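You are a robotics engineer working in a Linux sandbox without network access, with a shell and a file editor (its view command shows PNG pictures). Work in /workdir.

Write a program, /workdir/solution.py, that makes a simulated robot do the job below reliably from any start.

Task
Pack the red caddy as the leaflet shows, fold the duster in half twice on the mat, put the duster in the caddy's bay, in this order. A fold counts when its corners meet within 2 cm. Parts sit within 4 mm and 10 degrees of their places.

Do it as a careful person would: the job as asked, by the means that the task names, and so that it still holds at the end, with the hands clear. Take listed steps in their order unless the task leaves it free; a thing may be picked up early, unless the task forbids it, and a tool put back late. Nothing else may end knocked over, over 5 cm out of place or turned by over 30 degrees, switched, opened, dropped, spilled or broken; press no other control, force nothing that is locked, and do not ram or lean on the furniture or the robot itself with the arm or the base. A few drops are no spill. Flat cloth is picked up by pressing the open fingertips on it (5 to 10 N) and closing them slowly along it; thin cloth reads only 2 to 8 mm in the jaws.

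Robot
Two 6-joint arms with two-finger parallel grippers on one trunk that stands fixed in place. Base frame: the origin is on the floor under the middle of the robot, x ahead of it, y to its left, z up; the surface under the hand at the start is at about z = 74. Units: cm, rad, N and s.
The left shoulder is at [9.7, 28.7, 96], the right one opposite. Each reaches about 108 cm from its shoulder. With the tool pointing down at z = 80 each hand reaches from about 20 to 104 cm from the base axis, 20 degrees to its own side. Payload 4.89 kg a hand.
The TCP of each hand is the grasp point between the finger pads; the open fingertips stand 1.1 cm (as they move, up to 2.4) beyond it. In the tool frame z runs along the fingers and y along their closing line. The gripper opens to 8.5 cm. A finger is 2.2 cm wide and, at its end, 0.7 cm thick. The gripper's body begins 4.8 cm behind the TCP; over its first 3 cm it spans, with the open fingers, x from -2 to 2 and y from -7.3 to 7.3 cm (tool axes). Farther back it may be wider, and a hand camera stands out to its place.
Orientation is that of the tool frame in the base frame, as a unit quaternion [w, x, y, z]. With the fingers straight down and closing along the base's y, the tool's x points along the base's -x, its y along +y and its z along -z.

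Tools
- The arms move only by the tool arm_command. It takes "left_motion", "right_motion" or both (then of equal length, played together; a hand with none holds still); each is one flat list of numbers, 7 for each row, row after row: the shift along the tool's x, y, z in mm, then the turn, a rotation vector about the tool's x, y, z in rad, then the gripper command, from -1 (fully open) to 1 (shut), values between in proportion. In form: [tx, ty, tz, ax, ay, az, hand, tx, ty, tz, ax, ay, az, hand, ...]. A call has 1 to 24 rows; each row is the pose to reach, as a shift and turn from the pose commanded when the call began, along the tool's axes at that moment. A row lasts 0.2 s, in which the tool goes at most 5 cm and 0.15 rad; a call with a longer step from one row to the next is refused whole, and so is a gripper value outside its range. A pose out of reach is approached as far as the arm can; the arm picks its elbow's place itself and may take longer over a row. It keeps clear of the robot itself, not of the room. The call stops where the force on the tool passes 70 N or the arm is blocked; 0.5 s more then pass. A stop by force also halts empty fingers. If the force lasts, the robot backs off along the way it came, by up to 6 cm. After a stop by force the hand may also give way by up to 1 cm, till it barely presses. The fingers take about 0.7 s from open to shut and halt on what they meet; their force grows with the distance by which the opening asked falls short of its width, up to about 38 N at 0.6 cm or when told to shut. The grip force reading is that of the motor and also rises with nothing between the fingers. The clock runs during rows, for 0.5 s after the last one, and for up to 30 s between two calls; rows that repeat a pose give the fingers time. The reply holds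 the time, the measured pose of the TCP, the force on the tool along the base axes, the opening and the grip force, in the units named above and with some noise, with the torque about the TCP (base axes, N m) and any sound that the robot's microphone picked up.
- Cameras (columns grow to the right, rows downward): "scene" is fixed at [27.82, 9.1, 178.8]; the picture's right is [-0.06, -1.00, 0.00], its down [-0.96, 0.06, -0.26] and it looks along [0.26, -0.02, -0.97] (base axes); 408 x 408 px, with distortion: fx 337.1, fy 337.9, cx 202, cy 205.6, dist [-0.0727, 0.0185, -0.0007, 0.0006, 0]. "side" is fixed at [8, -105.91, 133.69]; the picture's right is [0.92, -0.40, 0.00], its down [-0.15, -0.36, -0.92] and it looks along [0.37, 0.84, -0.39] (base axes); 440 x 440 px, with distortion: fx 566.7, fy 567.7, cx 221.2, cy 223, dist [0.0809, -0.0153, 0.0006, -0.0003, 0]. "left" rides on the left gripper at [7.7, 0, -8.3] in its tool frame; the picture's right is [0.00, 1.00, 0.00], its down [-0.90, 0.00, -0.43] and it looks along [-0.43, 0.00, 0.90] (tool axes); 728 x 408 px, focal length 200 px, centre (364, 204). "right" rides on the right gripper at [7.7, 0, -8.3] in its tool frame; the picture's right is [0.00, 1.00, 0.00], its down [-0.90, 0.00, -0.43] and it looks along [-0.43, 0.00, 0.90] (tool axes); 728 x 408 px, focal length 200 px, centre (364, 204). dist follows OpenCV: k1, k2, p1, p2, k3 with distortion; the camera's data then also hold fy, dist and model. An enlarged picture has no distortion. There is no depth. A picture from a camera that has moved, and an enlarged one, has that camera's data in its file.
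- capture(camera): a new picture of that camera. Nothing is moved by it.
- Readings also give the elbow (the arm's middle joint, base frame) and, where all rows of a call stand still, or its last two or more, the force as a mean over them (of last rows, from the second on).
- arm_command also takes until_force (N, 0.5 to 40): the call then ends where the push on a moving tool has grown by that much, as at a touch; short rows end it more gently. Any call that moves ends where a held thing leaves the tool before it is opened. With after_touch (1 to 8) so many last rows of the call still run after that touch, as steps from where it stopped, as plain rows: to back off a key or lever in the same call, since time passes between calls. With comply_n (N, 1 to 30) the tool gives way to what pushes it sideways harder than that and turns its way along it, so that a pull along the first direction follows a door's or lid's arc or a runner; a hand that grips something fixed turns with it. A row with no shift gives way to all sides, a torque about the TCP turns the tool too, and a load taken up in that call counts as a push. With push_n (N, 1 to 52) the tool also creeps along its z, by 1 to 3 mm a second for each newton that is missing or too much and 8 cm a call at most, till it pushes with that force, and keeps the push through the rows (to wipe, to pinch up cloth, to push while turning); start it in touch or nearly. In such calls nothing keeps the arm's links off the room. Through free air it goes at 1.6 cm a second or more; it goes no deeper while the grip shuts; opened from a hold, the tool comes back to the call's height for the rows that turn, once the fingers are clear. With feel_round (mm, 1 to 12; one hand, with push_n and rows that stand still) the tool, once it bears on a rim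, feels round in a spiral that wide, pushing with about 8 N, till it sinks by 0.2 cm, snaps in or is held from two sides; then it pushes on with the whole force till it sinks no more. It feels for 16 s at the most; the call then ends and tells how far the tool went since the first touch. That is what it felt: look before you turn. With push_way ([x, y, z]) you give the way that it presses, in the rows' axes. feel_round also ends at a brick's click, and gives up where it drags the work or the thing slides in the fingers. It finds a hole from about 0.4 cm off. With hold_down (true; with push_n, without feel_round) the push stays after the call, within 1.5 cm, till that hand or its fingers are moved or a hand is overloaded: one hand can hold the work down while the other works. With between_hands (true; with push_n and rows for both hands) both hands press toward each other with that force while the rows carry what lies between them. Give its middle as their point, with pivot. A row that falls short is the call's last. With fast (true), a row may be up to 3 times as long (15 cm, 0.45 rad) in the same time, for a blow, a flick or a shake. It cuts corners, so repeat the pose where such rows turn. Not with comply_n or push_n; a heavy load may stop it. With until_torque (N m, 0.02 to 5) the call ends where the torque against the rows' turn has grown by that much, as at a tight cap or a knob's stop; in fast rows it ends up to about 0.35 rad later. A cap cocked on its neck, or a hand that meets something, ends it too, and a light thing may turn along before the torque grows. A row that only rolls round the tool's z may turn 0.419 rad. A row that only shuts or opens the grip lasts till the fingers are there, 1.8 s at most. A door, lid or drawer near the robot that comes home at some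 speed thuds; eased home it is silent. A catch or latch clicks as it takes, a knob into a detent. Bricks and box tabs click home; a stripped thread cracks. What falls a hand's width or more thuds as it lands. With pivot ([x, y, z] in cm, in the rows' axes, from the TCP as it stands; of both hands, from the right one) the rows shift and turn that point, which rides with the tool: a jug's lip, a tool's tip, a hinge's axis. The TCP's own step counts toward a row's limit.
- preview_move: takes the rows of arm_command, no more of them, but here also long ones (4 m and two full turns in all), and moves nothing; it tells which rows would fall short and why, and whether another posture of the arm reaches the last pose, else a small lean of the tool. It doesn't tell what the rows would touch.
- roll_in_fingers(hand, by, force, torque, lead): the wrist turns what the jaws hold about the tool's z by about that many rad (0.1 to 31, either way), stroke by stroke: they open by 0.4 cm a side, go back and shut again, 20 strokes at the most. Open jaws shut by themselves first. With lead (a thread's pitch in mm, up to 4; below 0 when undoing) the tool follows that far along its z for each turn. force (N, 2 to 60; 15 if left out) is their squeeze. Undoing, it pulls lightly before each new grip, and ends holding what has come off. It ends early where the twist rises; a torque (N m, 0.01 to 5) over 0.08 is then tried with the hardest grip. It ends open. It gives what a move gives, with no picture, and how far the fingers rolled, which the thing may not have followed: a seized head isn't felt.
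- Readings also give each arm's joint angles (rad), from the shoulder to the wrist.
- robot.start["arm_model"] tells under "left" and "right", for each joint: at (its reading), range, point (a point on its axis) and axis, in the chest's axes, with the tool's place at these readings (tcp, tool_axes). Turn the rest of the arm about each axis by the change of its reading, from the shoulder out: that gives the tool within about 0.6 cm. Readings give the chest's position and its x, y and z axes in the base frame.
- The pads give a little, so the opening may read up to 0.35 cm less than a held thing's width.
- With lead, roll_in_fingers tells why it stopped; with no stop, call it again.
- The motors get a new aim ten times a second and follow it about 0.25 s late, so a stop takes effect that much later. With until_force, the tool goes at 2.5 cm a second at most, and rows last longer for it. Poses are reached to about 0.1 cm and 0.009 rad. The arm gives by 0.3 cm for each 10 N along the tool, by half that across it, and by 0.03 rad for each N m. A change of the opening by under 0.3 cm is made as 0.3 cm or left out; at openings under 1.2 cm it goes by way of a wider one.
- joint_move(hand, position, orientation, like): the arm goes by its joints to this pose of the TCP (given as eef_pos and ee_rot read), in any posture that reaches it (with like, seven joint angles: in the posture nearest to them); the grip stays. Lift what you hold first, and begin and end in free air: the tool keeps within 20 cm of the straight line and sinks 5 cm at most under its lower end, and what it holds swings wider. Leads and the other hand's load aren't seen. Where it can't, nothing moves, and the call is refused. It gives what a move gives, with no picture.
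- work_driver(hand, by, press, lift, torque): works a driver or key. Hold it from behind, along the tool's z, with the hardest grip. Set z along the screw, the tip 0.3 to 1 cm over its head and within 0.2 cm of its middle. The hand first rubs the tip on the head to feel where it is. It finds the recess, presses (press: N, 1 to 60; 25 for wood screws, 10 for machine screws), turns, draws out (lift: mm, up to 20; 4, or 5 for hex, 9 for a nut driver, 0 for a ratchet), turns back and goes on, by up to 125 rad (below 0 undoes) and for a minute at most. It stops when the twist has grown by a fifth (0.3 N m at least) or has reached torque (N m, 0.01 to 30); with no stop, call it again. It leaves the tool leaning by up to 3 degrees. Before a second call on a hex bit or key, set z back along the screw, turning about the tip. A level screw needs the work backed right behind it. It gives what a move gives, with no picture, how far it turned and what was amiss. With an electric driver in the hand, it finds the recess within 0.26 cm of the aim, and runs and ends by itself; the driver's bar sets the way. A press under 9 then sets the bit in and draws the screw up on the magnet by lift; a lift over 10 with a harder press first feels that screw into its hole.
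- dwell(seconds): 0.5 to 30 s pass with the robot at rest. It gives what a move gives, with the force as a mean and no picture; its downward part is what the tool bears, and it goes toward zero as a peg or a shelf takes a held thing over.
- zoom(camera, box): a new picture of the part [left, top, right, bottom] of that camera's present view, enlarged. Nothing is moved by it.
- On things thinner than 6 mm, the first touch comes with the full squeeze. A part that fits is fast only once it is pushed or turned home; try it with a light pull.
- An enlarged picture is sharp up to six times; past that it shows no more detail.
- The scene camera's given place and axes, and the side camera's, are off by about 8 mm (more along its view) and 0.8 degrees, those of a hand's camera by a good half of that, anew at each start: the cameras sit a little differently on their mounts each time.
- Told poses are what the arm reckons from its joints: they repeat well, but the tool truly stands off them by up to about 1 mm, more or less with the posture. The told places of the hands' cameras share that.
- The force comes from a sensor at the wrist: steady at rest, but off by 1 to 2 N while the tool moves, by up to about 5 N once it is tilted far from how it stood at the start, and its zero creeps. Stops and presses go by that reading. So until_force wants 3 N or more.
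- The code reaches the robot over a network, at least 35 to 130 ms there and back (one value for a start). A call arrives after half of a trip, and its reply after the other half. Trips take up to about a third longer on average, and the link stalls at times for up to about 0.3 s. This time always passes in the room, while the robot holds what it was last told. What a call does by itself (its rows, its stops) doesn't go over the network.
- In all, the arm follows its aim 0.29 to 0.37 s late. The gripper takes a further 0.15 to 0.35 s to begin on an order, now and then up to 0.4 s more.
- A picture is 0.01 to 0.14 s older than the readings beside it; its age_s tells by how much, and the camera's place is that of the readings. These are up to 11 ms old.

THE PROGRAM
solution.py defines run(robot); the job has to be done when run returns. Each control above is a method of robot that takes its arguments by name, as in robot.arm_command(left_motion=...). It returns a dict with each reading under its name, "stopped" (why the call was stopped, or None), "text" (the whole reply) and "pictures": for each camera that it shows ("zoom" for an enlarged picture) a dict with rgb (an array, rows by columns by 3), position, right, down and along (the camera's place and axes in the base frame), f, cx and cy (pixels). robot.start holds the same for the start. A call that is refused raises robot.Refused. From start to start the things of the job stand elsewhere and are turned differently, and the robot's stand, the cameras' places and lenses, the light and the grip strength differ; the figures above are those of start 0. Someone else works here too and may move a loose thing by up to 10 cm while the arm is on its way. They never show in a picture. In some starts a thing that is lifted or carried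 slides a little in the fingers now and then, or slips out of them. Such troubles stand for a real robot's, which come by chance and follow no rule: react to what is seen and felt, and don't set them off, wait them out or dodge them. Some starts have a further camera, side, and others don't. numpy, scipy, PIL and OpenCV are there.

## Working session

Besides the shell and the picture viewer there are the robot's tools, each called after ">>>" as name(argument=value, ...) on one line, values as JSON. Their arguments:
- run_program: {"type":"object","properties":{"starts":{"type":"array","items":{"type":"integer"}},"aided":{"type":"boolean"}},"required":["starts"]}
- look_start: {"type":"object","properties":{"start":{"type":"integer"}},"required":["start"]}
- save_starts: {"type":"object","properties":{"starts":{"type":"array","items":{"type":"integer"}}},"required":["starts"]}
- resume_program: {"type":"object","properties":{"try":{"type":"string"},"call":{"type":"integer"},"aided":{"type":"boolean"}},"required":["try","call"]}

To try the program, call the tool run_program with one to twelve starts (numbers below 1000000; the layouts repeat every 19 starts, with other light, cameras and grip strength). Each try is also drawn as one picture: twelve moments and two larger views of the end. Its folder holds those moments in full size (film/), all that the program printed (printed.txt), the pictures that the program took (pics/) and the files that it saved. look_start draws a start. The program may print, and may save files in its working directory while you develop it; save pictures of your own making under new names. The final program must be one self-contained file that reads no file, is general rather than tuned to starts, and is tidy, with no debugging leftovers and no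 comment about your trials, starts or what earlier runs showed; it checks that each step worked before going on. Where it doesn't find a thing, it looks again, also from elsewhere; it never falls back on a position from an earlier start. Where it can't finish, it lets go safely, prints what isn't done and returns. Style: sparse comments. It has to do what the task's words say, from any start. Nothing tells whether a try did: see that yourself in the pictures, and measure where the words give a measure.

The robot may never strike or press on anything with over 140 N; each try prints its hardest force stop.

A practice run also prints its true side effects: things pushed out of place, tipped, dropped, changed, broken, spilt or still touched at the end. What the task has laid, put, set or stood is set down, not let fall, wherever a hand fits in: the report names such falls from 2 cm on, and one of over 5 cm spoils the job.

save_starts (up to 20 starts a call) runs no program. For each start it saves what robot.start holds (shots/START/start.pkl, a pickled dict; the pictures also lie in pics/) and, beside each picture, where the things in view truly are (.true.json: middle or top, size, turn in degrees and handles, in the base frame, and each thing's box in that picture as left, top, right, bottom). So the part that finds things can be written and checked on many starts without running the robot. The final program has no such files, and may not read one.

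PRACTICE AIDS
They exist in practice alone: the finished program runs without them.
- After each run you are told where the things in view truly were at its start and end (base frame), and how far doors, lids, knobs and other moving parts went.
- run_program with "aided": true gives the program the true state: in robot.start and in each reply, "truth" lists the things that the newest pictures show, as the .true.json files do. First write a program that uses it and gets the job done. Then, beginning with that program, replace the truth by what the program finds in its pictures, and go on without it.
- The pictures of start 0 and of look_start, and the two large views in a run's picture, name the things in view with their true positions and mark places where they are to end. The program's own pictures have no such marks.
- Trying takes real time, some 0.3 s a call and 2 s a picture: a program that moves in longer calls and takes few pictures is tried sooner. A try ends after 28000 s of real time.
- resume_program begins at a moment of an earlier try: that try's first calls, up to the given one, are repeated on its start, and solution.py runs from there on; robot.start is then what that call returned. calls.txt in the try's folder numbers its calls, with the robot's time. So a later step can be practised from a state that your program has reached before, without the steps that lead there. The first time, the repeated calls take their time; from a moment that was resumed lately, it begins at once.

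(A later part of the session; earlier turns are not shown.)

```bash
cd /workdir && wc -l src/*.py && cat src/outline.py src/cloth.py
```

```text
   205 src/cloth.py
   331 src/cloth_old.py
    58 src/dbg.py
    16 src/e1.py
    25 src/e2.py
    21 src/e3.py
    14 src/e4.py
    19 src/e5.py
    25 src/e6.py
    15 src/e7.py
    60 src/e8.py
   106 src/edges.py
    29 src/exp1.py
    27 src/exp10.py
    29 src/exp11.py
    48 src/exp12.py
    17 src/exp13.py
    83 src/exp14.py
    51 src/exp2.py
    24 src/exp3.py
    38 src/exp4.py
    42 src/exp5.py
    27 src/exp6.py
    30 src/exp7.py
    61 src/exp8.py
    53 src/exp9.py
   100 src/explib.py
    32 src/explib2.py
    33 src/explib3.py
    20 src/explib4.py
    38 src/explib5.py
   195 src/fold.py
    68 src/job.py
    84 src/mat.py
   220 src/motion.py
    98 src/outline.py
   381 src/pack.py
    14 src/pack0.py
   171 src/things.py
   153 src/things_old.py
   117 src/view.py
  3178 total


DUSTER_SIDE, CLOTH_LEVEL = 27.6, TABLE + MAT_TOP


def yellow(rgb):
    hsv = cv2.cvtColor(cv2.GaussianBlur(rgb, (0, 0), 0.8), cv2.COLOR_RGB2HSV)
    return ((hsv[..., 0] > 16) & (hsv[..., 0] < 38) & (hsv[..., 1] > 70)).astype(np.uint8)


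def flat(angle):
    return heading(angle)[:2]


def leftward(way):
    return np.array([-way[1], way[0]])


class Spot:
    """A point on the duster's edge, with the bearing from it into the cloth."""

    def __init__(self, point, inward):
        self.point, self.inward = np.array(point, float), float(inward)


class Outline:
    """The duster's silhouette, counter-clockwise in even steps."""
    STEP = 0.25

    def __init__(self, points):
        area = cv2.contourArea(points.astype(np.float32), oriented=True)
        points = gaussian_filter1d(points if area > 0 else points[::-1], 1.0, axis=0, mode='wrap')
        closed = np.vstack([points, points[:1]])
        run = np.r_[0, np.linalg.norm(np.diff(closed, axis=0), axis=1).cumsum()]
        steps = np.arange(0, run[-1], self.STEP)
        self.points = np.stack([np.interp(steps, run, closed[:, i]) for i in (0, 1)], 1)
        moments = cv2.moments(self.points.astype(np.float32))
        self.area, self.centre = abs(area), np.array([moments['m10'], moments['m01']]) / moments['m00']

    def point(self, k, onward=0.0):
        return self.points[(k + np.round(np.divide(onward, self.STEP)).astype(int)) % len(self.points)]

    def nearest(self, point):
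        return int(np.linalg.norm(self.points - point, axis=1).argmin())

    def corner(self, k, span=4.0):
        """Inner angle and inward bisector at point k."""
        ahead, behind = self.point(k, span) - self.point(k, 0.5), self.point(k, -span) - self.point(k, -0.5)
        first = np.arctan2(ahead[..., 1], ahead[..., 0])
        angle = (np.arctan2(behind[..., 1], behind[..., 0]) - first) % (2 * np.pi)
        return angle, first + angle / 2

    def spot(self, k, span=3.0):
        return Spot(self.point(k), self.corner(k, span)[1])

    def tips(self, bluntest=2.6):
        index = np.arange(len(self.points))
        bulge = np.linalg.norm(self.points - (self.point(index, 2.0) + self.point(index, -2.0)) / 2, axis=1)
        bulge[self.corner(index, 2.0)[0] > np.pi] = 0
        peaks = index[(bulge == maximum_filter1d(bulge, 21, mode='wrap')) & (bulge > 0)]
        return [k for k in peaks if self.corner(k)[0] < bluntest]

    def straight(self, k, way, tolerance=0.8):
        """How far the outline runs straight on from point k."""
        for length in np.arange(3, 45, 0.5):
            run = self.point(k, way * np.arange(1, length, 0.5)) - self.point(k, way * 1.0)
            if np.abs(run @ leftward(unit(run[-1]))).max() > tolerance:
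                break
        return length - 1

    def ends(self):
        """The two points that lie farthest apart."""
        first = self.nearest(self.points[np.linalg.norm(self.points - self.centre, axis=1).argmax()])
        second = int(np.linalg.norm(self.points - self.points[first], axis=1).argmax())
        return int(np.linalg.norm(self.points - self.points[second], axis=1).argmax()), second

    def quadrangle(self, yaw):
        """Corners of the quadrangle that fits the straight parts, seen along yaw: far left, near left, near right, far right."""
        centre, _, angle = cv2.minAreaRect(self.points.astype(np.float32))
        pose = np.array([*centre, yaw + wrap(np.radians(angle) - yaw, np.pi / 2)])
        points = local(pose, self.points)
        half, lines = np.abs(points).max(0), []
        for axis, sign in ((0, 1), (1, 1), (0, -1), (1, -1)):
            on = points[(sign * points[:, axis] > 0.3 * half[axis]) & (np.abs(points[:, 1 - axis]) < 0.7 * half[1 - axis])]
            slope, offset = theilslopes(on[:, axis], on[:, 1 - axis], method='joint')[:2] if len(on) > 4 else (0, sign * half[axis])
            lines.append([*np.roll([1, -slope], axis), offset])
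        pairs = np.stack([lines, np.roll(lines, -1, 0)], 1)
        return place(pose, np.linalg.solve(pairs[..., :2], pairs[..., 2:])[..., 0])

    def frame(self, yaw):
        """Middle of that quadrangle and its directions ahead and to the left."""
        q = self.quadrangle(yaw)
        return q.mean(0), unit(q[0] + q[3] - q[1] - q[2]), unit(q[0] + q[1] - q[2] - q[3])

    def leaves(self, origin, way):
        """Where a ray from inside leaves the silhouette."""
        offset = self.points - origin
        return self.points[(np.abs(offset @ leftward(way)) + 100 * (offset @ way < 0)).argmin()]


# Ways to pinch a tip: turn of the closing line from the tip's bisector, opening, and how far inside.
ALONG, ACROSS, WIDE, BROAD = (0.0, 3.2, 1.1), (np.pi / 2, 3.4, 1.1), (0.0, 5.5, 2.2), (np.pi / 2, 5.5, 2.8)
AT_TIP, TOP_LAYER = (ALONG, ACROSS, WIDE, BROAD), ((0.0, 5.0, 4.2), (np.pi / 2, 5.0, 4.2))
EMPTY = 0.125


class ClothHands:
    """Pinching, sliding and laying cloth."""

    def __init__(self, job):
        self.job, self.rig = job, job.rig
        self.arms = self.rig.left, self.rig.right
        nearer = np.clip(local(job.mat, (55, job.mat[1])), (-1.8, -3.3), (1.8, 3.3))
        self.site = np.r_[place(job.mat, nearer), job.mat[2]]

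    def park(self):
        legs = {}
        for arm in self.arms:
            spot = np.array([min(self.site[0] - 8, 58), self.site[1] + arm.side * 40, 99])
            level = tool_down(arm.radial(spot) - np.clip(arm.roll(arm.pos, arm.rot), -1.6, 1.6))
            high = arm.within_reach(at(arm.pos, max(arm.pos[2], 90)), arm.rot)
            legs[arm] = [dict(pos=high), dict(pos=high + (spot - high) * [0.2, 0.6, 0.6]), dict(pos=spot, rot=level)]
        self.rig.together({arm: leg for arm, leg in legs.items() if norm(leg[-1]['pos'] - arm.pos) > 1} or legs)

    def level(self, point):
        if outside(local(self.job.caddy, point), CADDY_SIZE) < 0:
            return TABLE + BAY_FLOOR
        return CLOTH_LEVEL if outside(local(self.job.mat, point), MAT_SIZE) < 1 else TABLE

    @staticmethod
    def tip(arm):
        return arm.pos + arm.rot[:, 2] * tip_length(0)

    @staticmethod
    def holding(arms):
        return all(arm.opening > EMPTY for arm in arms)

    def aim(self, arm, point, closing, width, away=None, swing=0.0, lean=0.0):
        """Pose that sets both open fingertips round the point; camera and wrist go toward `away` if the wrist allows."""
        def cost(rot):
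            roll = arm.roll(at(point, 77), rot)
            toward = 0 if away is None else rot[:2, 0] @ unit(away)
            return 10 * max(0, abs(roll) - 2.7, abs(roll - swing) - 2.6) + 0.2 * abs(roll) - toward

        upright = min((tool_down(closing + side * np.pi / 2) for side in (1, -1)), key=cost)
        axis = upright[:, 1] * (np.sign(np.cross(UP, at(away, 0)) @ upright[:, 1]) if lean else 1)
        for more in sorted(np.arange(-0.6, 0.61, 0.05), key=abs):
            rot = turn(axis * (lean + more)) @ upright
            pos = at(point, self.level(point) + 1.1 * abs(rot[2, 0])) - rot[:, 2] * tip_length(width)
            if min(arm.slack(pos + height * UP, rot) for height in (0, 3)) > 0.7:
                return dict(pos=pos, rot=rot, width=width)
        return None

    def hover(self, aims, high):
        self.rig.together({arm: [dict(pos=at(arm.pos, max(arm.pos[2], aim['pos'][2] + 3))),
                                 {**aim, 'pos': arm.within_reach(aim['pos'] + high * UP, aim['rot'], 0.7)}] for arm, aim in aims.items()})

    def touch(self, aims, high=8.0):
        self.hover(aims, high)
        self.rig.together({arm: [dict(pos=aim['pos'] + 1.5 * UP, step=3)] for arm, aim in aims.items()})
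        for arm, aim in aims.items():
            arm.move(aim['pos'] - 0.7 * UP, step=0.3, until_force=3)

    def gather(self, arms, press=0.3, count=6, shift=(0, 0)):
        """Presses the open fingertips down and shuts them along the cloth."""
        legs = {}
        for arm in arms:
            pressed = arm.pos - press * UP
            shut = pressed - arm.rot[:, 2] * (tip_length(0) - tip_length(arm.width)) + at(shift, 0)
            legs[arm] = [dict(pos=pressed), dict(pos=shut, width=0, count=count)]
        self.rig.together(legs)

    def release(self, arms, width=3.0):
        self.rig.together({arm: [dict(width=width), dict(pos=arm.pos - 4 * arm.rot[:, 2], step=1.5),
                                 dict(pos=arm.within_reach(arm.pos - 4 * arm.rot[:, 2] + 4 * UP, arm.rot))] for arm in arms})

    def pinch(self, arm, spot, ways, away=None, swing=0.0):
        for angle, width, inset in ways:
            point = spot.point + inset * flat(spot.inward)
            aim = self.aim(arm, point, spot.inward + angle, width, away, swing)
            if aim is None:
                continue
            self.touch({arm: aim}, 3.5 if norm(self.tip(arm)[:2] - point) < 4 else 9)
            self.gather([arm], count=2)
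            arm.move(arm.pos + 2.5 * UP, step=1.3)
            log(f'   pinch {arm.name} {angle:.1f} {width} {inset} w {arm.opening} {self.job.rel(arm)}')  #DBG
            if self.holding([arm]):
                return True
        return False

    def pinch_two(self, spots, ways):
        """Pinches two spots, one with each hand; gives the hands' axes at the pinch, or None."""
        def cost(arms):
            apart = sum(arm.side * spot.point for arm, spot in zip(arms, spots))
            facing = bearing(apart) - np.pi / 2
            poses = {arm: (at(spot.point, 77), tool_down(facing - arm.side * np.pi / 2)) for arm, spot in zip(arms, spots)}
            return (abs(wrap(facing - self.site[2] / 2)) + 0.2 * max(0, 4 - self.rig.clearance(*(poses[arm] for arm in self.arms)))
                    + 0.2 * sum(max(0, 1 - arm.slack(*pose)) for arm, pose in poses.items()))

        first, second = min((self.arms, self.arms[::-1]), key=cost)
        apart = first.side * (spots[0].point - spots[1].point)
        swing = wrap(self.site[2] - bearing(apart) + np.pi / 2)
        if not self.pinch(first, spots[0], ways[0], first.side * apart, swing):
            return None
        upright, lean = {first: first.rot}, np.clip((26 - norm(apart)) / 20, 0, 0.75)
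        if lean > 0.05:
            first.move(**first.leaning(self.tip(first), turn(np.cross(UP, at(first.side * unit(apart), 0)) * lean) @ first.rot))
        if not self.pinch(second, spots[1], ways[1], second.side * apart, swing):
            first.move(first.pos - 1.8 * UP, step=1)
            return self.release([first])
        upright[second] = second.rot
        return {arm: turn(UP * (bearing(rot[:, 1]) - np.pi / 2)) @ tool_down(0) for arm, rot in upright.items()}

    def lay_by_two(self, spots, ways, centre):
        """Hangs the cloth taut between both hands, shakes it out and draws it onto the mat; gives the place of the held edge."""
        upright = self.pinch_two(spots, ways)
        if not upright:
            return None
        left, right = (self.tip(arm)[:2] for arm in self.arms)
        middle, gap, facing = (left + right) / 2, max(norm(left - right), 21), bearing(left - right) - np.pi / 2
        way = -1 if (centre - middle) @ flat(facing) > 0 else 1
        swing, top = wrap(self.site[2] - facing), DUSTER_SIDE + 2

        def stage(xy, height, gap, share=1.0, **pace):
            side = heading(facing + swing * share + np.pi / 2) * gap / 2
            return {arm: dict(**arm.leaning(at(xy, CLOTH_LEVEL + height) + arm.side * side, turn(UP * swing * share) @ upright[arm]), **pace)
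                    for arm in self.arms}

        def go(stages, **options):
            return self.rig.together({arm: [s[arm] for s in stages] for arm in self.arms}, **options)

        def along(distance):
            return place(self.site, [way * distance, 0])

        lifted, start = middle + 0.7 * (centre - middle), along(-16)
        stages = [stage(lifted, share * top, gap, 0, step=3) for share in (0.7, 1)]
        stages += [stage(lifted + (start - lifted) * t, top, gap, t) for t in np.linspace(0, 1, 2 + int(abs(swing) / 0.3))[1:]]
        go(stages + stages[-1:] * 2)
        go([stage(start, top, 37, step=0.4)], until_force=3)
        gap = norm(self.tip(self.arms[0]) - self.tip(self.arms[1]))
        log(f'   taut {gap:.1f} way {way} {[a.opening for a in self.arms]}')  #DBG
        diagonal = gap > 30
        gap = 32 if diagonal else gap - 0.8
        go([stage(start, top, gap)])
        go([stage(along(s - 16), top + 2, gap, step=14) for s in (-3, -3, 7, 7, -3, -3, 7, 7, 0, 0, 0, 0, 0)], fast=True)
        landing = ((-12, 17, 3), (4, 5, 3), (9, 2.5, 2), (8.5, 0.7, 1)) if diagonal else ((-13, top - 4, 2.5), (7, 7, 3), (12.5, 2.5, 2), (12, 0.7, 1))
        go([stage(along(distance), height, gap, step=step) for distance, height, step in landing])
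        self.release(self.arms)
        return along(landing[-1][0])

    def lay_by_one(self, spot, ways, centre):
        """Hangs the cloth from one hand and draws it out across the mat; gives the place of the held end."""
        left, right = self.arms
        arm = left if left.slack(at(spot.point, 78), tool_down(0)) > 2 and local(self.site, spot.point)[1] > -10 else right
        if not self.pinch(arm, spot, ways):
            return None
        start, end = place(self.site, [10 * arm.side, 22]), place(self.site, [-9 * arm.side, -13])
        way, rot = unit(end - start), tool_down(bearing(arm.rot[:, 1]) - np.pi / 2)
        swing = np.clip(arm.roll(at(start, 110), rot), -2.2, 2.2) - arm.roll(at(start, 110), rot)
        arm.follow(dict(**arm.leaning(at(centre, 100), rot), step=3), *(
            dict(**arm.leaning(at(xy, CLOTH_LEVEL + height), turn(-UP * swing) @ rot), step=step, count=count) for xy, height, step, count in
            ((start, 39, 4, 1), (start, 39, 4, 3), (start + 7 * way, 32, 2.5, 1), (end - 8 * way, 7, 3, 1), (end + way, 3, 2, 1), (end, 0.8, 1, 1))))
        self.release([arm])
        return end

    def lay_doubled(self, way, swing=0.0, drop=11.3, run=5.0):
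        """Lifts the ridge that both hands hold until its two halves hang, and draws them out flat behind it."""
        tips, rots = {arm: self.tip(arm)[:2] for arm in self.arms}, {arm: arm.rot for arm in self.arms}
        middle, over = sum(tips.values()) / 2, np.cross(UP, at(way, 0))

        def go(*stages):
            legs = {arm: [] for arm in self.arms}
            for (xy, height, share, tilt, step), arm in product(stages, self.arms):
                spin = turn(UP * swing * share)
                tip = at(xy, CLOTH_LEVEL + height) + spin @ at(tips[arm] - middle, 0)
                legs[arm].append(dict(**arm.leaning(tip, turn(over * tilt) @ spin @ rots[arm], 1.0), step=step))
            self.rig.together(legs)

        end = self.site[:2] + (drop / 2 - 1) * way
        start = end - (drop + run) * way
        go((middle, drop + 5, 0, 0, 1.5), *((middle + (start - middle) * t, drop + 5, t, 0, 2.5) for t in (0.5, 1, 1, 1)))
        self.job.show('   hang')  #DBG
        go((start, drop + 1.5, 1, 0, 1.5), ((start + end) / 2, drop / 2 + 1.2, 1, 0.3, 1.5), (end, 1.6, 1, 0.7, 1.5))
        held = self.holding(self.arms)
        self.job.show(f'   laid {[a.opening for a in self.arms]}')  #DBG
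        self.release(self.arms, 2.4)
        return held

    def slide(self, arm, point, shift, width=0.0, closing=None):
        """Presses the fingertips on the top layer and slides it."""
        closing = bearing(arm.rot[:, 1]) if closing is None else closing
        for angle in (0, np.pi / 4, -np.pi / 4, np.pi / 2):
            aims = [self.aim(arm, p, closing + angle, width, arm.rot[:2, 0]) for p in (point, point + shift)]
            if all(aims):
                break
        else:
            return
        rot = min(aims, key=lambda aim: -aim['rot'][2, 2])['rot']
        aim = dict(pos=at(point, self.level(point) + 1.1 * abs(rot[2, 0])) - rot[:, 2] * tip_length(width), rot=rot, width=width)
        self.touch({arm: aim}, 5)
        pressed = arm.pos - 0.12 * UP
        arm.follow(dict(pos=pressed), dict(pos=pressed + at(shift, 0), step=0.5), dict(count=2))
        arm.move(arm.pos + 3.5 * UP, step=1.5)
```

```bash
cd /workdir && cat src/fold.py src/e8.py src/dbg.py
```

```text
class Duster:
    """Spreads the duster, folds it twice and puts it away."""

    def __init__(self, job):
        self.job, self.rig, self.hands = job, job.rig, ClothHands(job)
        self.site, self.arms = self.hands.site, self.hands.arms
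        self.held = None
        self.first_way = flat(0.75 * np.pi)
        self.second_way = leftward(self.first_way)

    def silhouette(self, view):
        blobs = cv2.findContours(yellow(view.rgb), cv2.RETR_EXTERNAL, cv2.CHAIN_APPROX_NONE)[0]
        pixels = max(blobs, key=cv2.contourArea)[:, 0] if blobs else np.zeros((0, 2))
        if len(pixels) < 30 or not in_picture(view, pixels, 1).all():
            return None
        outline = Outline(view.on_level(pixels, CLOTH_LEVEL + 0.2)[:, :2])
        return outline if outline.area > 70 else None

    def look(self, near=None):
        self.hands.park()
        scene = self.job.scene
        outline = self.silhouette(scene.close_up(block(self.site if near is None else near, (24, 24), TABLE, TABLE)))
        for view in () if outline else self.job.sightings():
            rough = self.silhouette(view)
            if rough:
                self.hands.park()
                return self.silhouette(scene.close_up(block(rough.centre, (24, 24), TABLE, TABLE))) or rough
        if not outline:
            raise Failed('the duster was not found')
        return outline

    def edge_middles(self, outline):
        """Middles of the left and right edge, measured from the corners that trailed; None unless the duster lies open."""
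        if outline.area < 660 or self.held is None:
            return None
        q = outline.quadrangle(self.site[2])
        sides = ((0, 1), (3, 2)) if local(self.site, self.held)[0] < 0 else ((1, 0), (2, 3))
        tips, middles = [], []
        for (corner, other), (beside, _) in zip(sides, sides[::-1]):
            along, out = unit(q[other] - q[corner]), unit(q[corner] - q[beside])
            k = int((outline.points @ (out - along)).argmax())
            tips.append(outline.point(k))
            middles.append(outline.leaves(tips[-1] + (DUSTER_SIDE / 2 - 0.2) * along - 6 * out, out))
            log(f'   corner gap {norm(tips[-1] - q[corner]):.1f} angle {outline.corner(k)[0]:.2f} square {along @ out:.2f} off {abs((middles[-1] - q[corner]) @ leftward(along)):.1f}')  #DBG
            if (norm(tips[-1] - q[corner]) > 1.4 or abs(outline.corner(k)[0] - np.pi / 2) > 0.4 or abs(along @ out) > 0.2
                    or abs((middles[-1] - q[corner]) @ leftward(along)) > 0.7):
                return None
        log(f'   widths {norm(tips[0] - tips[1]):.1f} {norm(middles[0] - middles[1]):.1f}')  #DBG
        return middles if min(norm(tips[0] - tips[1]), norm(middles[0] - middles[1])) > DUSTER_SIDE - 1.7 else None

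    def best_edge(self, outline):
        """The two cleanest corners that lie an edge apart."""
        def flaw(k):
            was_held = self.held is not None and (outline.point(k) - outline.centre) @ unit(self.held - outline.centre) > 4
            return (abs(outline.corner(k)[0] - np.pi / 2) * 4 + 2 * was_held
                    + max(0, 14 - min(outline.straight(k, 1), outline.straight(k, -1))) / 5)

        flaws = {k: flaw(k) for k in outline.tips()}
        pairs = [(flaws[a] + flaws[b] + abs(norm(outline.point(a) - outline.point(b)) - DUSTER_SIDE) / 2, a, b)
                 for a, b in product(flaws, flaws) if a < b and norm(outline.point(a) - outline.point(b)) > 18]
        return [outline.spot(k) for k in min(pairs)[1:]] if pairs else None

    def open_further(self, outline, stuck):
        """One step from a heap by way of a kite and a triangle to a square."""
        hands, ends = self.hands, sorted(outline.ends(), key=lambda k: outline.corner(k)[0])
        first, second = (outline.point(k) for k in ends)
        heights = np.abs((outline.points - first) @ leftward(unit(second - first)))
        apex = int(heights.argmax())
        legs = [norm(outline.point(apex) - end) for end in (first, second)]
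        edge = self.best_edge(outline) if outline.area > 470 else None
        if outside(local(self.job.mat, outline.centre), MAT_SIZE) > -4:
            log('  fetch')  #DBG
            nearest = outline.point(outline.nearest(self.site[:2]))
            return hands.lay_by_one(Spot(nearest, bearing(outline.centre - nearest)), (WIDE, BROAD) + TOP_LAYER, outline.centre)
        if edge and not stuck:
            log('  edge')  #DBG
            return hands.lay_by_two(edge, (AT_TIP, AT_TIP), outline.centre)
        if norm(first - second) > 32 and heights[apex] > 15.5 and min(legs) > 22.5 and not stuck:
            log('  triangle')  #DBG
            return hands.lay_by_two([outline.spot(apex, 6), outline.spot(ends[0])], (TOP_LAYER, AT_TIP), outline.centre)
        if norm(first - second) > 31.2 and not stuck:
            log('  kite')  #DBG
            return hands.lay_by_two([outline.spot(k) for k in ends], (AT_TIP, AT_TIP), outline.centre)
        log('  single')  #DBG
        end = ends[0] if self.held is None else max(ends, key=lambda k: norm(outline.point(k) - self.held))
        return hands.lay_by_one(outline.spot(end), AT_TIP, outline.centre)

    def spread_out(self, near=None):
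        for step in range(1, 17):
            outline = self.look(near)
            self.job.show(f'round {step} area {outline.area:.0f}')  #DBG
            middles = self.edge_middles(outline)
            if middles:
                return middles
            self.held, near = self.open_further(outline, stuck=step % 7 == 0), None
        raise Failed('the duster could not be spread out')

    def fold_once(self, middles):
        hands, across = self.hands, unit(middles[0] - middles[1])
        swing = wrap(bearing(self.first_way) - np.pi / 2 - bearing(across))
        aims = {arm: hands.aim(arm, middle - arm.side * 1.3 * across, bearing(across) + np.pi / 2, 5.6, arm.side * across, swing)
                for arm, middle in zip(self.arms, middles)}
        if not all(aims.values()):
            return False
        hands.touch(aims)
        hands.gather(self.arms)
        log('   ridge', [a.opening for a in self.arms])  #DBG
        if not hands.holding(self.arms):
            hands.release(self.arms)
            return False
        return hands.lay_doubled(self.first_way, swing)

    def hem_seen(self, hem, way):
        """The outermost edge near this point, as the right hand's camera sees it."""
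        view = self.job.hand_camera.close_up(block(hem, (4, 4), CLOTH_LEVEL, CLOTH_LEVEL))
        self.job.keep('hem', view)  #DBG
        steps = np.arange(-3, 3, 0.05)
        points = hem + np.linspace(-1.5, 1.5, 7)[:, None, None] * leftward(way) + steps[:, None] * way
        seen = sample(yellow(view.rgb), view.project(np.insert(points, 2, CLOTH_LEVEL, axis=-1)))
        return hem + way * np.median(steps[seen.argmax(1)]) if seen.any(1).all() else None

    def fold_again(self, outline):
        hands, (left, right) = self.hands, self.arms
        middle, way, onward = outline.frame(bearing(self.first_way))
        hem, crease = outline.leaves(middle, -way), outline.leaves(middle, way)

        def aim(arm, edge, inset, lean):
            out = arm.side * way
            return hands.aim(arm, edge - out * (inset + 1.1 * np.cos(lean)), bearing(onward), 5.6, out, lean=lean)

        # The top layer is pushed back so that the fingers gather the lower one, which lifts both alike.
        if not (aim(right, hem, 0, 0) and aim(right, hem, 0, 0.4) and aim(left, crease, 0.2, 0.35)):
            return False
        hands.touch({right: aim(right, hem, 0, 0)})
        pressed = right.pos - 0.1 * UP
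        right.follow(dict(pos=pressed), dict(pos=pressed + at(2.2 * way, 0), step=0.5), dict(count=1))
        hands.hover({left: aim(left, crease, 0.2, 0.35), right: aim(right, hem, 0, 0.4)}, 3)
        seen = self.hem_seen(hem, way)
        self.job.show(f'   pushed hem {None if seen is None else round((seen - hem) @ way, 2)} clear {self.rig.clearance((left.pos, left.rot), (right.pos, right.rot)):.1f}')  #DBG
        if seen is None:
            return False
        hands.touch({left: aim(left, crease, 0.2, 0.35), right: aim(right, seen, 0.25, 0.4)}, 3)
        hands.gather(self.arms, press=0.25)
        eased = right.pos + 0.35 * UP
        right.follow(dict(pos=eased), dict(width=2.2), dict(pos=eased - at(0.6 * way, 0), step=0.4), dict(count=2))
        right.move(width=0)
        self.job.show(f'   gripped {[a.opening for a in self.arms]}')  #DBG
        if not hands.holding(self.arms):
            hands.release(self.arms)
            return False
        return hands.lay_doubled(onward)

    def put_in_bay(self, outline, high=4.2):
        """Draws the folded duster by its second crease over the rim, low enough for it to stay flat."""
        hands, arm, caddy = self.hands, self.rig.right, self.job.caddy
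        middle, way, _ = outline.frame(bearing(self.second_way))
        bay, inward = place(caddy, BAY_PLACE), flat(caddy[2] - np.pi / 2)
        swing = wrap(bearing(inward) - bearing(way))
        aim = hands.aim(arm, outline.leaves(middle, way) - 2.3 * way, bearing(way), 6.0, swing=swing)
        if aim is None:
            return False
        aim['rot'] = turn(np.cross(UP, at(way, 0)) * 0.06) @ aim['rot']
        hands.touch({arm: aim})
        hands.gather([arm], count=7, shift=-2.6 * way)
        log('   carry', arm.opening)  #DBG
        if not hands.holding([arm]):
            hands.release([arm])
            return False
        start, rot = hands.tip(arm)[:2], arm.rot
        knots = np.array([start, start + 6 * way, bay - 14 * inward, bay - 6 * inward])

        def leg(xy, height, share=1.0):
            return dict(**arm.leaning(at(xy, CLOTH_LEVEL + height), turn(UP * swing * share) @ rot), step=1.5)

        curve = [leg([(1 - t) ** 3, 3 * t * (1 - t) ** 2, 3 * t * t * (1 - t), t ** 3] @ knots, min(high, 1.5 + 5 * t), t)
                 for t in np.linspace(0, 1, 9)[1:]]
        landing = [leg(bay + along * inward, height) for along, height in ((0, high), (3, high - 1), (4.5, 1.5), (3, 0.6))]
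        arm.follow(leg(start + way, 1.5, 0), *curve, *landing)
        hands.release([arm])
        return True

    def peek(self, corner, outward):
        """A close picture of a corner from outside, where the layers' edges show."""
        arm, level = self.rig.right, self.hands.level(corner)
        poses = []
        for aside in (0, 0.3, -0.3, 0.6, -0.6):
            rot = tool_down(bearing(outward) + np.pi + aside)
            poses.append((arm.within_reach(at(corner, level + 6), rot, 1.0), rot))
        pos, rot = next((pose for pose in poses if abs(arm.roll(*pose)) < 2.75), poses[-1])
        high = level + (6 if norm(arm.pos - pos) < 9 and norm(rotvec(arm.rot.T @ rot)) < 0.8 else 14)
        arm.follow(dict(pos=arm.within_reach(at(arm.pos, max(arm.pos[2], high)), arm.rot, 0.7)),
                   dict(pos=arm.within_reach(at(pos, high), rot, 1.0), rot=rot, width=FULL_OPEN), dict(pos=pos), dict(count=1))
        return self.job.hand_camera.close_up(block(corner - 1.5 * outward, (4.5, 4.5), level, level + 0.5))

_play=Rig.play
def play(self,plans,**kw):
    r=_play(self,plans,**kw)
    if r and 'until_force' not in kw and getattr(self,'loud',0):
        import re,traceback
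        log('   STOP',[f.name for f in traceback.extract_stack()[-5:-1]],r[:80],re.findall(r'(?:left|right) hand out of reach[^\n]*',self.reply['text']))
    return r
Rig.play=play
def cycle(job,d,near):
    L,R=d.arms; hands=d.hands; job.frame=None
    middles=d.spread_out(near)
    c=job.corners(); l=local(d.site,c)
    names={i:('T' if l[i,0]>0 else 'B')+('b' if l[i,1]>0 else 'a') for i in range(4)}
    if len(set(names.values()))<4: log('BAD NAMES'); names=dict(enumerate(('Ta','Tb','Ba','Bb')))
    ix={n:i for i,n in names.items()}; way,on=d.first_way,d.second_way
    log('middles',[(round(norm(m-c[ix['T'+e],:2]),1),round(norm(m-c[ix['B'+e],:2]),1)) for m,e in zip(middles,'ba')],'held',np.sign(local(d.site,d.held)[0]))
    job.frame=(d.site[:2],-on,-way,names); d.held=None
    if not d.fold_once(middles): return log('FAIL fold_once')
    o=d.look(); job.show(f'FOLD1 {o.area:.0f}')
    if not 330<o.area<440: return
    q=o.quadrangle(bearing(way)); spots={'a':(q[1],unit(on-way)),'b':(q[2],unit(-on-way))}
    def peek(e): job.keep('f1'+e,d.peek(*spots[e]),names=names,spot=spots[e],outline=o.points)
    peek('a'); peek('b')
    for k in range(3):
        c=job.corners(); err={e:(c[ix['B'+e]]-c[ix['T'+e]])[:2] for e in 'ab'}
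        if max(map(norm,err.values()))<1.0 or max(map(norm,err.values()))>6: break
        e=max('ab',key=lambda e:err[e]@spots[e][1]+0.3*norm(err[e])); T=c[ix['T'+e],:2]; sg=1 if e=='a' else -1
        if err[e]@way>0.7 and err[e]@way>abs(err[e]@on): p=T+9*way-sg*3*on; shift=way*(err[e]@way)
        else: p=T-2.3*spots[e][1]; shift=err[e]
        hands.slide(R,p,shift); job.show(f' nudged {e} at {((p-T)@-on).round(1),((p-T)@-way).round(1)} by {(shift@-on).round(1),(shift@-way).round(1)}'.replace('np.float64',''))
        peek(e)
    o=d.look(); job.show(f'TIDY1 {o.area:.0f}')
    if job.spread()[1]>2.2: return
    if not d.fold_again(o): return log('FAIL fold_again')
    o=d.look(); job.show(f'FOLD2 {o.area:.0f}')
    if o.area>260: return
    spot=(o.quadrangle(bearing(way))[2],unit(-on-way))
    job.keep('f2',d.peek(*spot),names=names,spot=spot,outline=o.points)
    for k in range(2):
        c=job.corners()[:,:2]; err=(c[ix['Ba']]+c[ix['Ta']]-c[ix['Bb']]-c[ix['Tb']])/2
        if not 0.6<norm(err)<4: break
        hands.slide(R,c[ix['Tb']]-2.3*spot[1],err); job.show(f' nudged by {(err@-on).round(1),(err@-way).round(1)}'.replace('np.float64',''))
        job.keep('f2',d.peek(*spot),names=names,spot=spot,outline=o.points)
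    o=d.look(); job.show(f'TIDY2 {o.area:.0f}')
    if not d.put_in_bay(o): return log('FAIL bay')
    bay=place(job.caddy,BAY_PLACE); job.frame=(bay,flat(job.caddy[2]+np.pi/2),flat(job.caddy[2]),names)
    o=d.look(bay); job.show(f'BAY {o.area:.0f}')
    spot=(o.quadrangle(job.caddy[2])[0],flat(job.caddy[2]+np.pi/4))
    job.keep('bay',d.peek(*spot),names=names,spot=spot,outline=o.points)
    return bay
def run(robot):
    job=Job(robot); job.stand_aside(job.rig.left); job.pack_caddy(); log('PACKED',job.rig.reply['clock']); job.rig.loud=1
    d=Duster(job); d.hands.park()
    job.scene.fix=calibrate_on_mat([job.scene.close_up(place(job.mat,block((0,0),(22,24),74,76))).picture],job.mat)
    near=place(job.mat,(10,30))
    for k in range(CYCLES):
        try: near=cycle(job,d,near)
        except Failed as e: log('FAILED',e); break
CYCLES=1


import pickle
def _truth(s): return {t['name']: t for t in s.rig.reply.get('truth', [])}
def _corners(s):
    d=_truth(s).get('duster'); return np.array(d['own_corners'],float) if d else None
def _spread(s):
    c=_corners(s)
    if c is None: return None
    return np.sort(np.linalg.norm(c[:,None]-c,axis=2)[np.triu_indices(4,1)]).round(1).tolist()
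def _show(s,tag):
    d=_truth(s).get('duster') or {}
    c=_corners(s); f=getattr(s,'frame',None)
    if c is None or f is None: return log(tag,'t',s.rig.reply['clock'],d.get('own_corners'),d.get('lies_open'),_spread(s))
    o,a,b,names=f
    log(tag,f"t{s.rig.reply['clock']:.0f}",' '.join(f"{names[i]}({(c[i,:2]-o)@a:.1f},{(c[i,:2]-o)@b:.1f},{c[i,2]-74.5:.1f})" for i in sorted(range(4),key=lambda i:names[i])),_spread(s)[-1] if _spread(s)[-1]<12 else _spread(s)[:2])
def _rel(s,a):
    c=_corners(s)
    if c is None: return ''
    d=c-(a.read('eef_pos')+a.rot[:,2]*2.4)
    return [(i,(a.rot.T@d[i]).round(1).tolist()) for i in range(4) if norm(d[i])<5]
REC=[]
def _keep(s,tag,view,**more):
    pic={k:v for k,v in view.picture.items() if k!='rgb'}
    pic['png']=cv2.imencode('.png',view.rgb)[1]
    REC.append(dict(tag=tag,pic=pic,origin=view.origin,axes=view.axes,c=_corners(s),t=s.rig.reply['clock'],mat=s.mat,caddy=s.caddy,**more))
    pickle.dump(REC,open('rec.pkl','wb'))
Job.corners,Job.spread,Job.show,Job.rel,Job.keep=_corners,_spread,_show,_rel,_keep
def from_truth(robot):
    job=Job(robot); job.scene.whole(); T=_truth(job)
    job.mat=np.r_[T['mat']['top'][:2],np.radians(T['mat']['yaw']+90)]
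    c=T['breakdown caddy']; job.caddy=np.r_[c['centre'][:2],np.radians(c['yaw']+90)]
    for a in (job.rig.left,job.rig.right): a.width=a.opening
    return job

def name_corners(job,way):
    """T/B by height within each pair; a = leading end in fold 2."""
    c=job.corners(); on=np.array([-way[1],way[0]]); order=np.argsort(c[:,:2]@on); names={}
    for end,pair in (('b',order[:2]),('a',order[2:])):
        lo,hi=sorted(pair,key=lambda i:c[i,2]); names[lo]='B'+end; names[hi]='T'+end
    return names
def strip_setup(robot,flipb=False):
    job=from_truth(robot); d=Duster(job); job.side=Camera(job.rig,'side'); job.lcam=Camera(job.rig,'left',job.rig.left)
    d.park()
    v=job.scene.close_up(place(job.mat,block((0,0),(22,22),74,76))); job.scene.fix=calibrate_on_mat([v.picture],job.mat)
    way=heading(job.mat[2]+0.75*np.pi)[:2]; on=np.array([-way[1],way[0]])
    names=name_corners(job,way)
    if flipb: names={i:{'Tb':'Bb','Bb':'Tb'}.get(n,n) for i,n in names.items()}
    job.ix={n:i for i,n in names.items()}
    job.frame=(job.mat[:2],-on,-way,names); job.show('start')
    return job,d,d.outline(View(v.picture,job.scene.fix)),way,on
def stack_setup(robot,names={0:'Bb',1:'Tb',2:'Ta',3:'Ba'}):
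    job=from_truth(robot); d=Duster(job); job.side=Camera(job.rig,'side')
    v=job.scene.close_up(place(job.mat,block((0,0),(22,22),74,76))); job.scene.fix=calibrate_on_mat([v.picture],job.mat)
    way=heading(job.mat[2]+0.75*np.pi)[:2]; on=np.array([-way[1],way[0]])
    job.ix={n:i for i,n in names.items()}
    job.frame=(job.mat[:2],-on,-way,names); job.show('start')
    return job,d,d.outline(View(v.picture,job.scene.fix)),way,on
```

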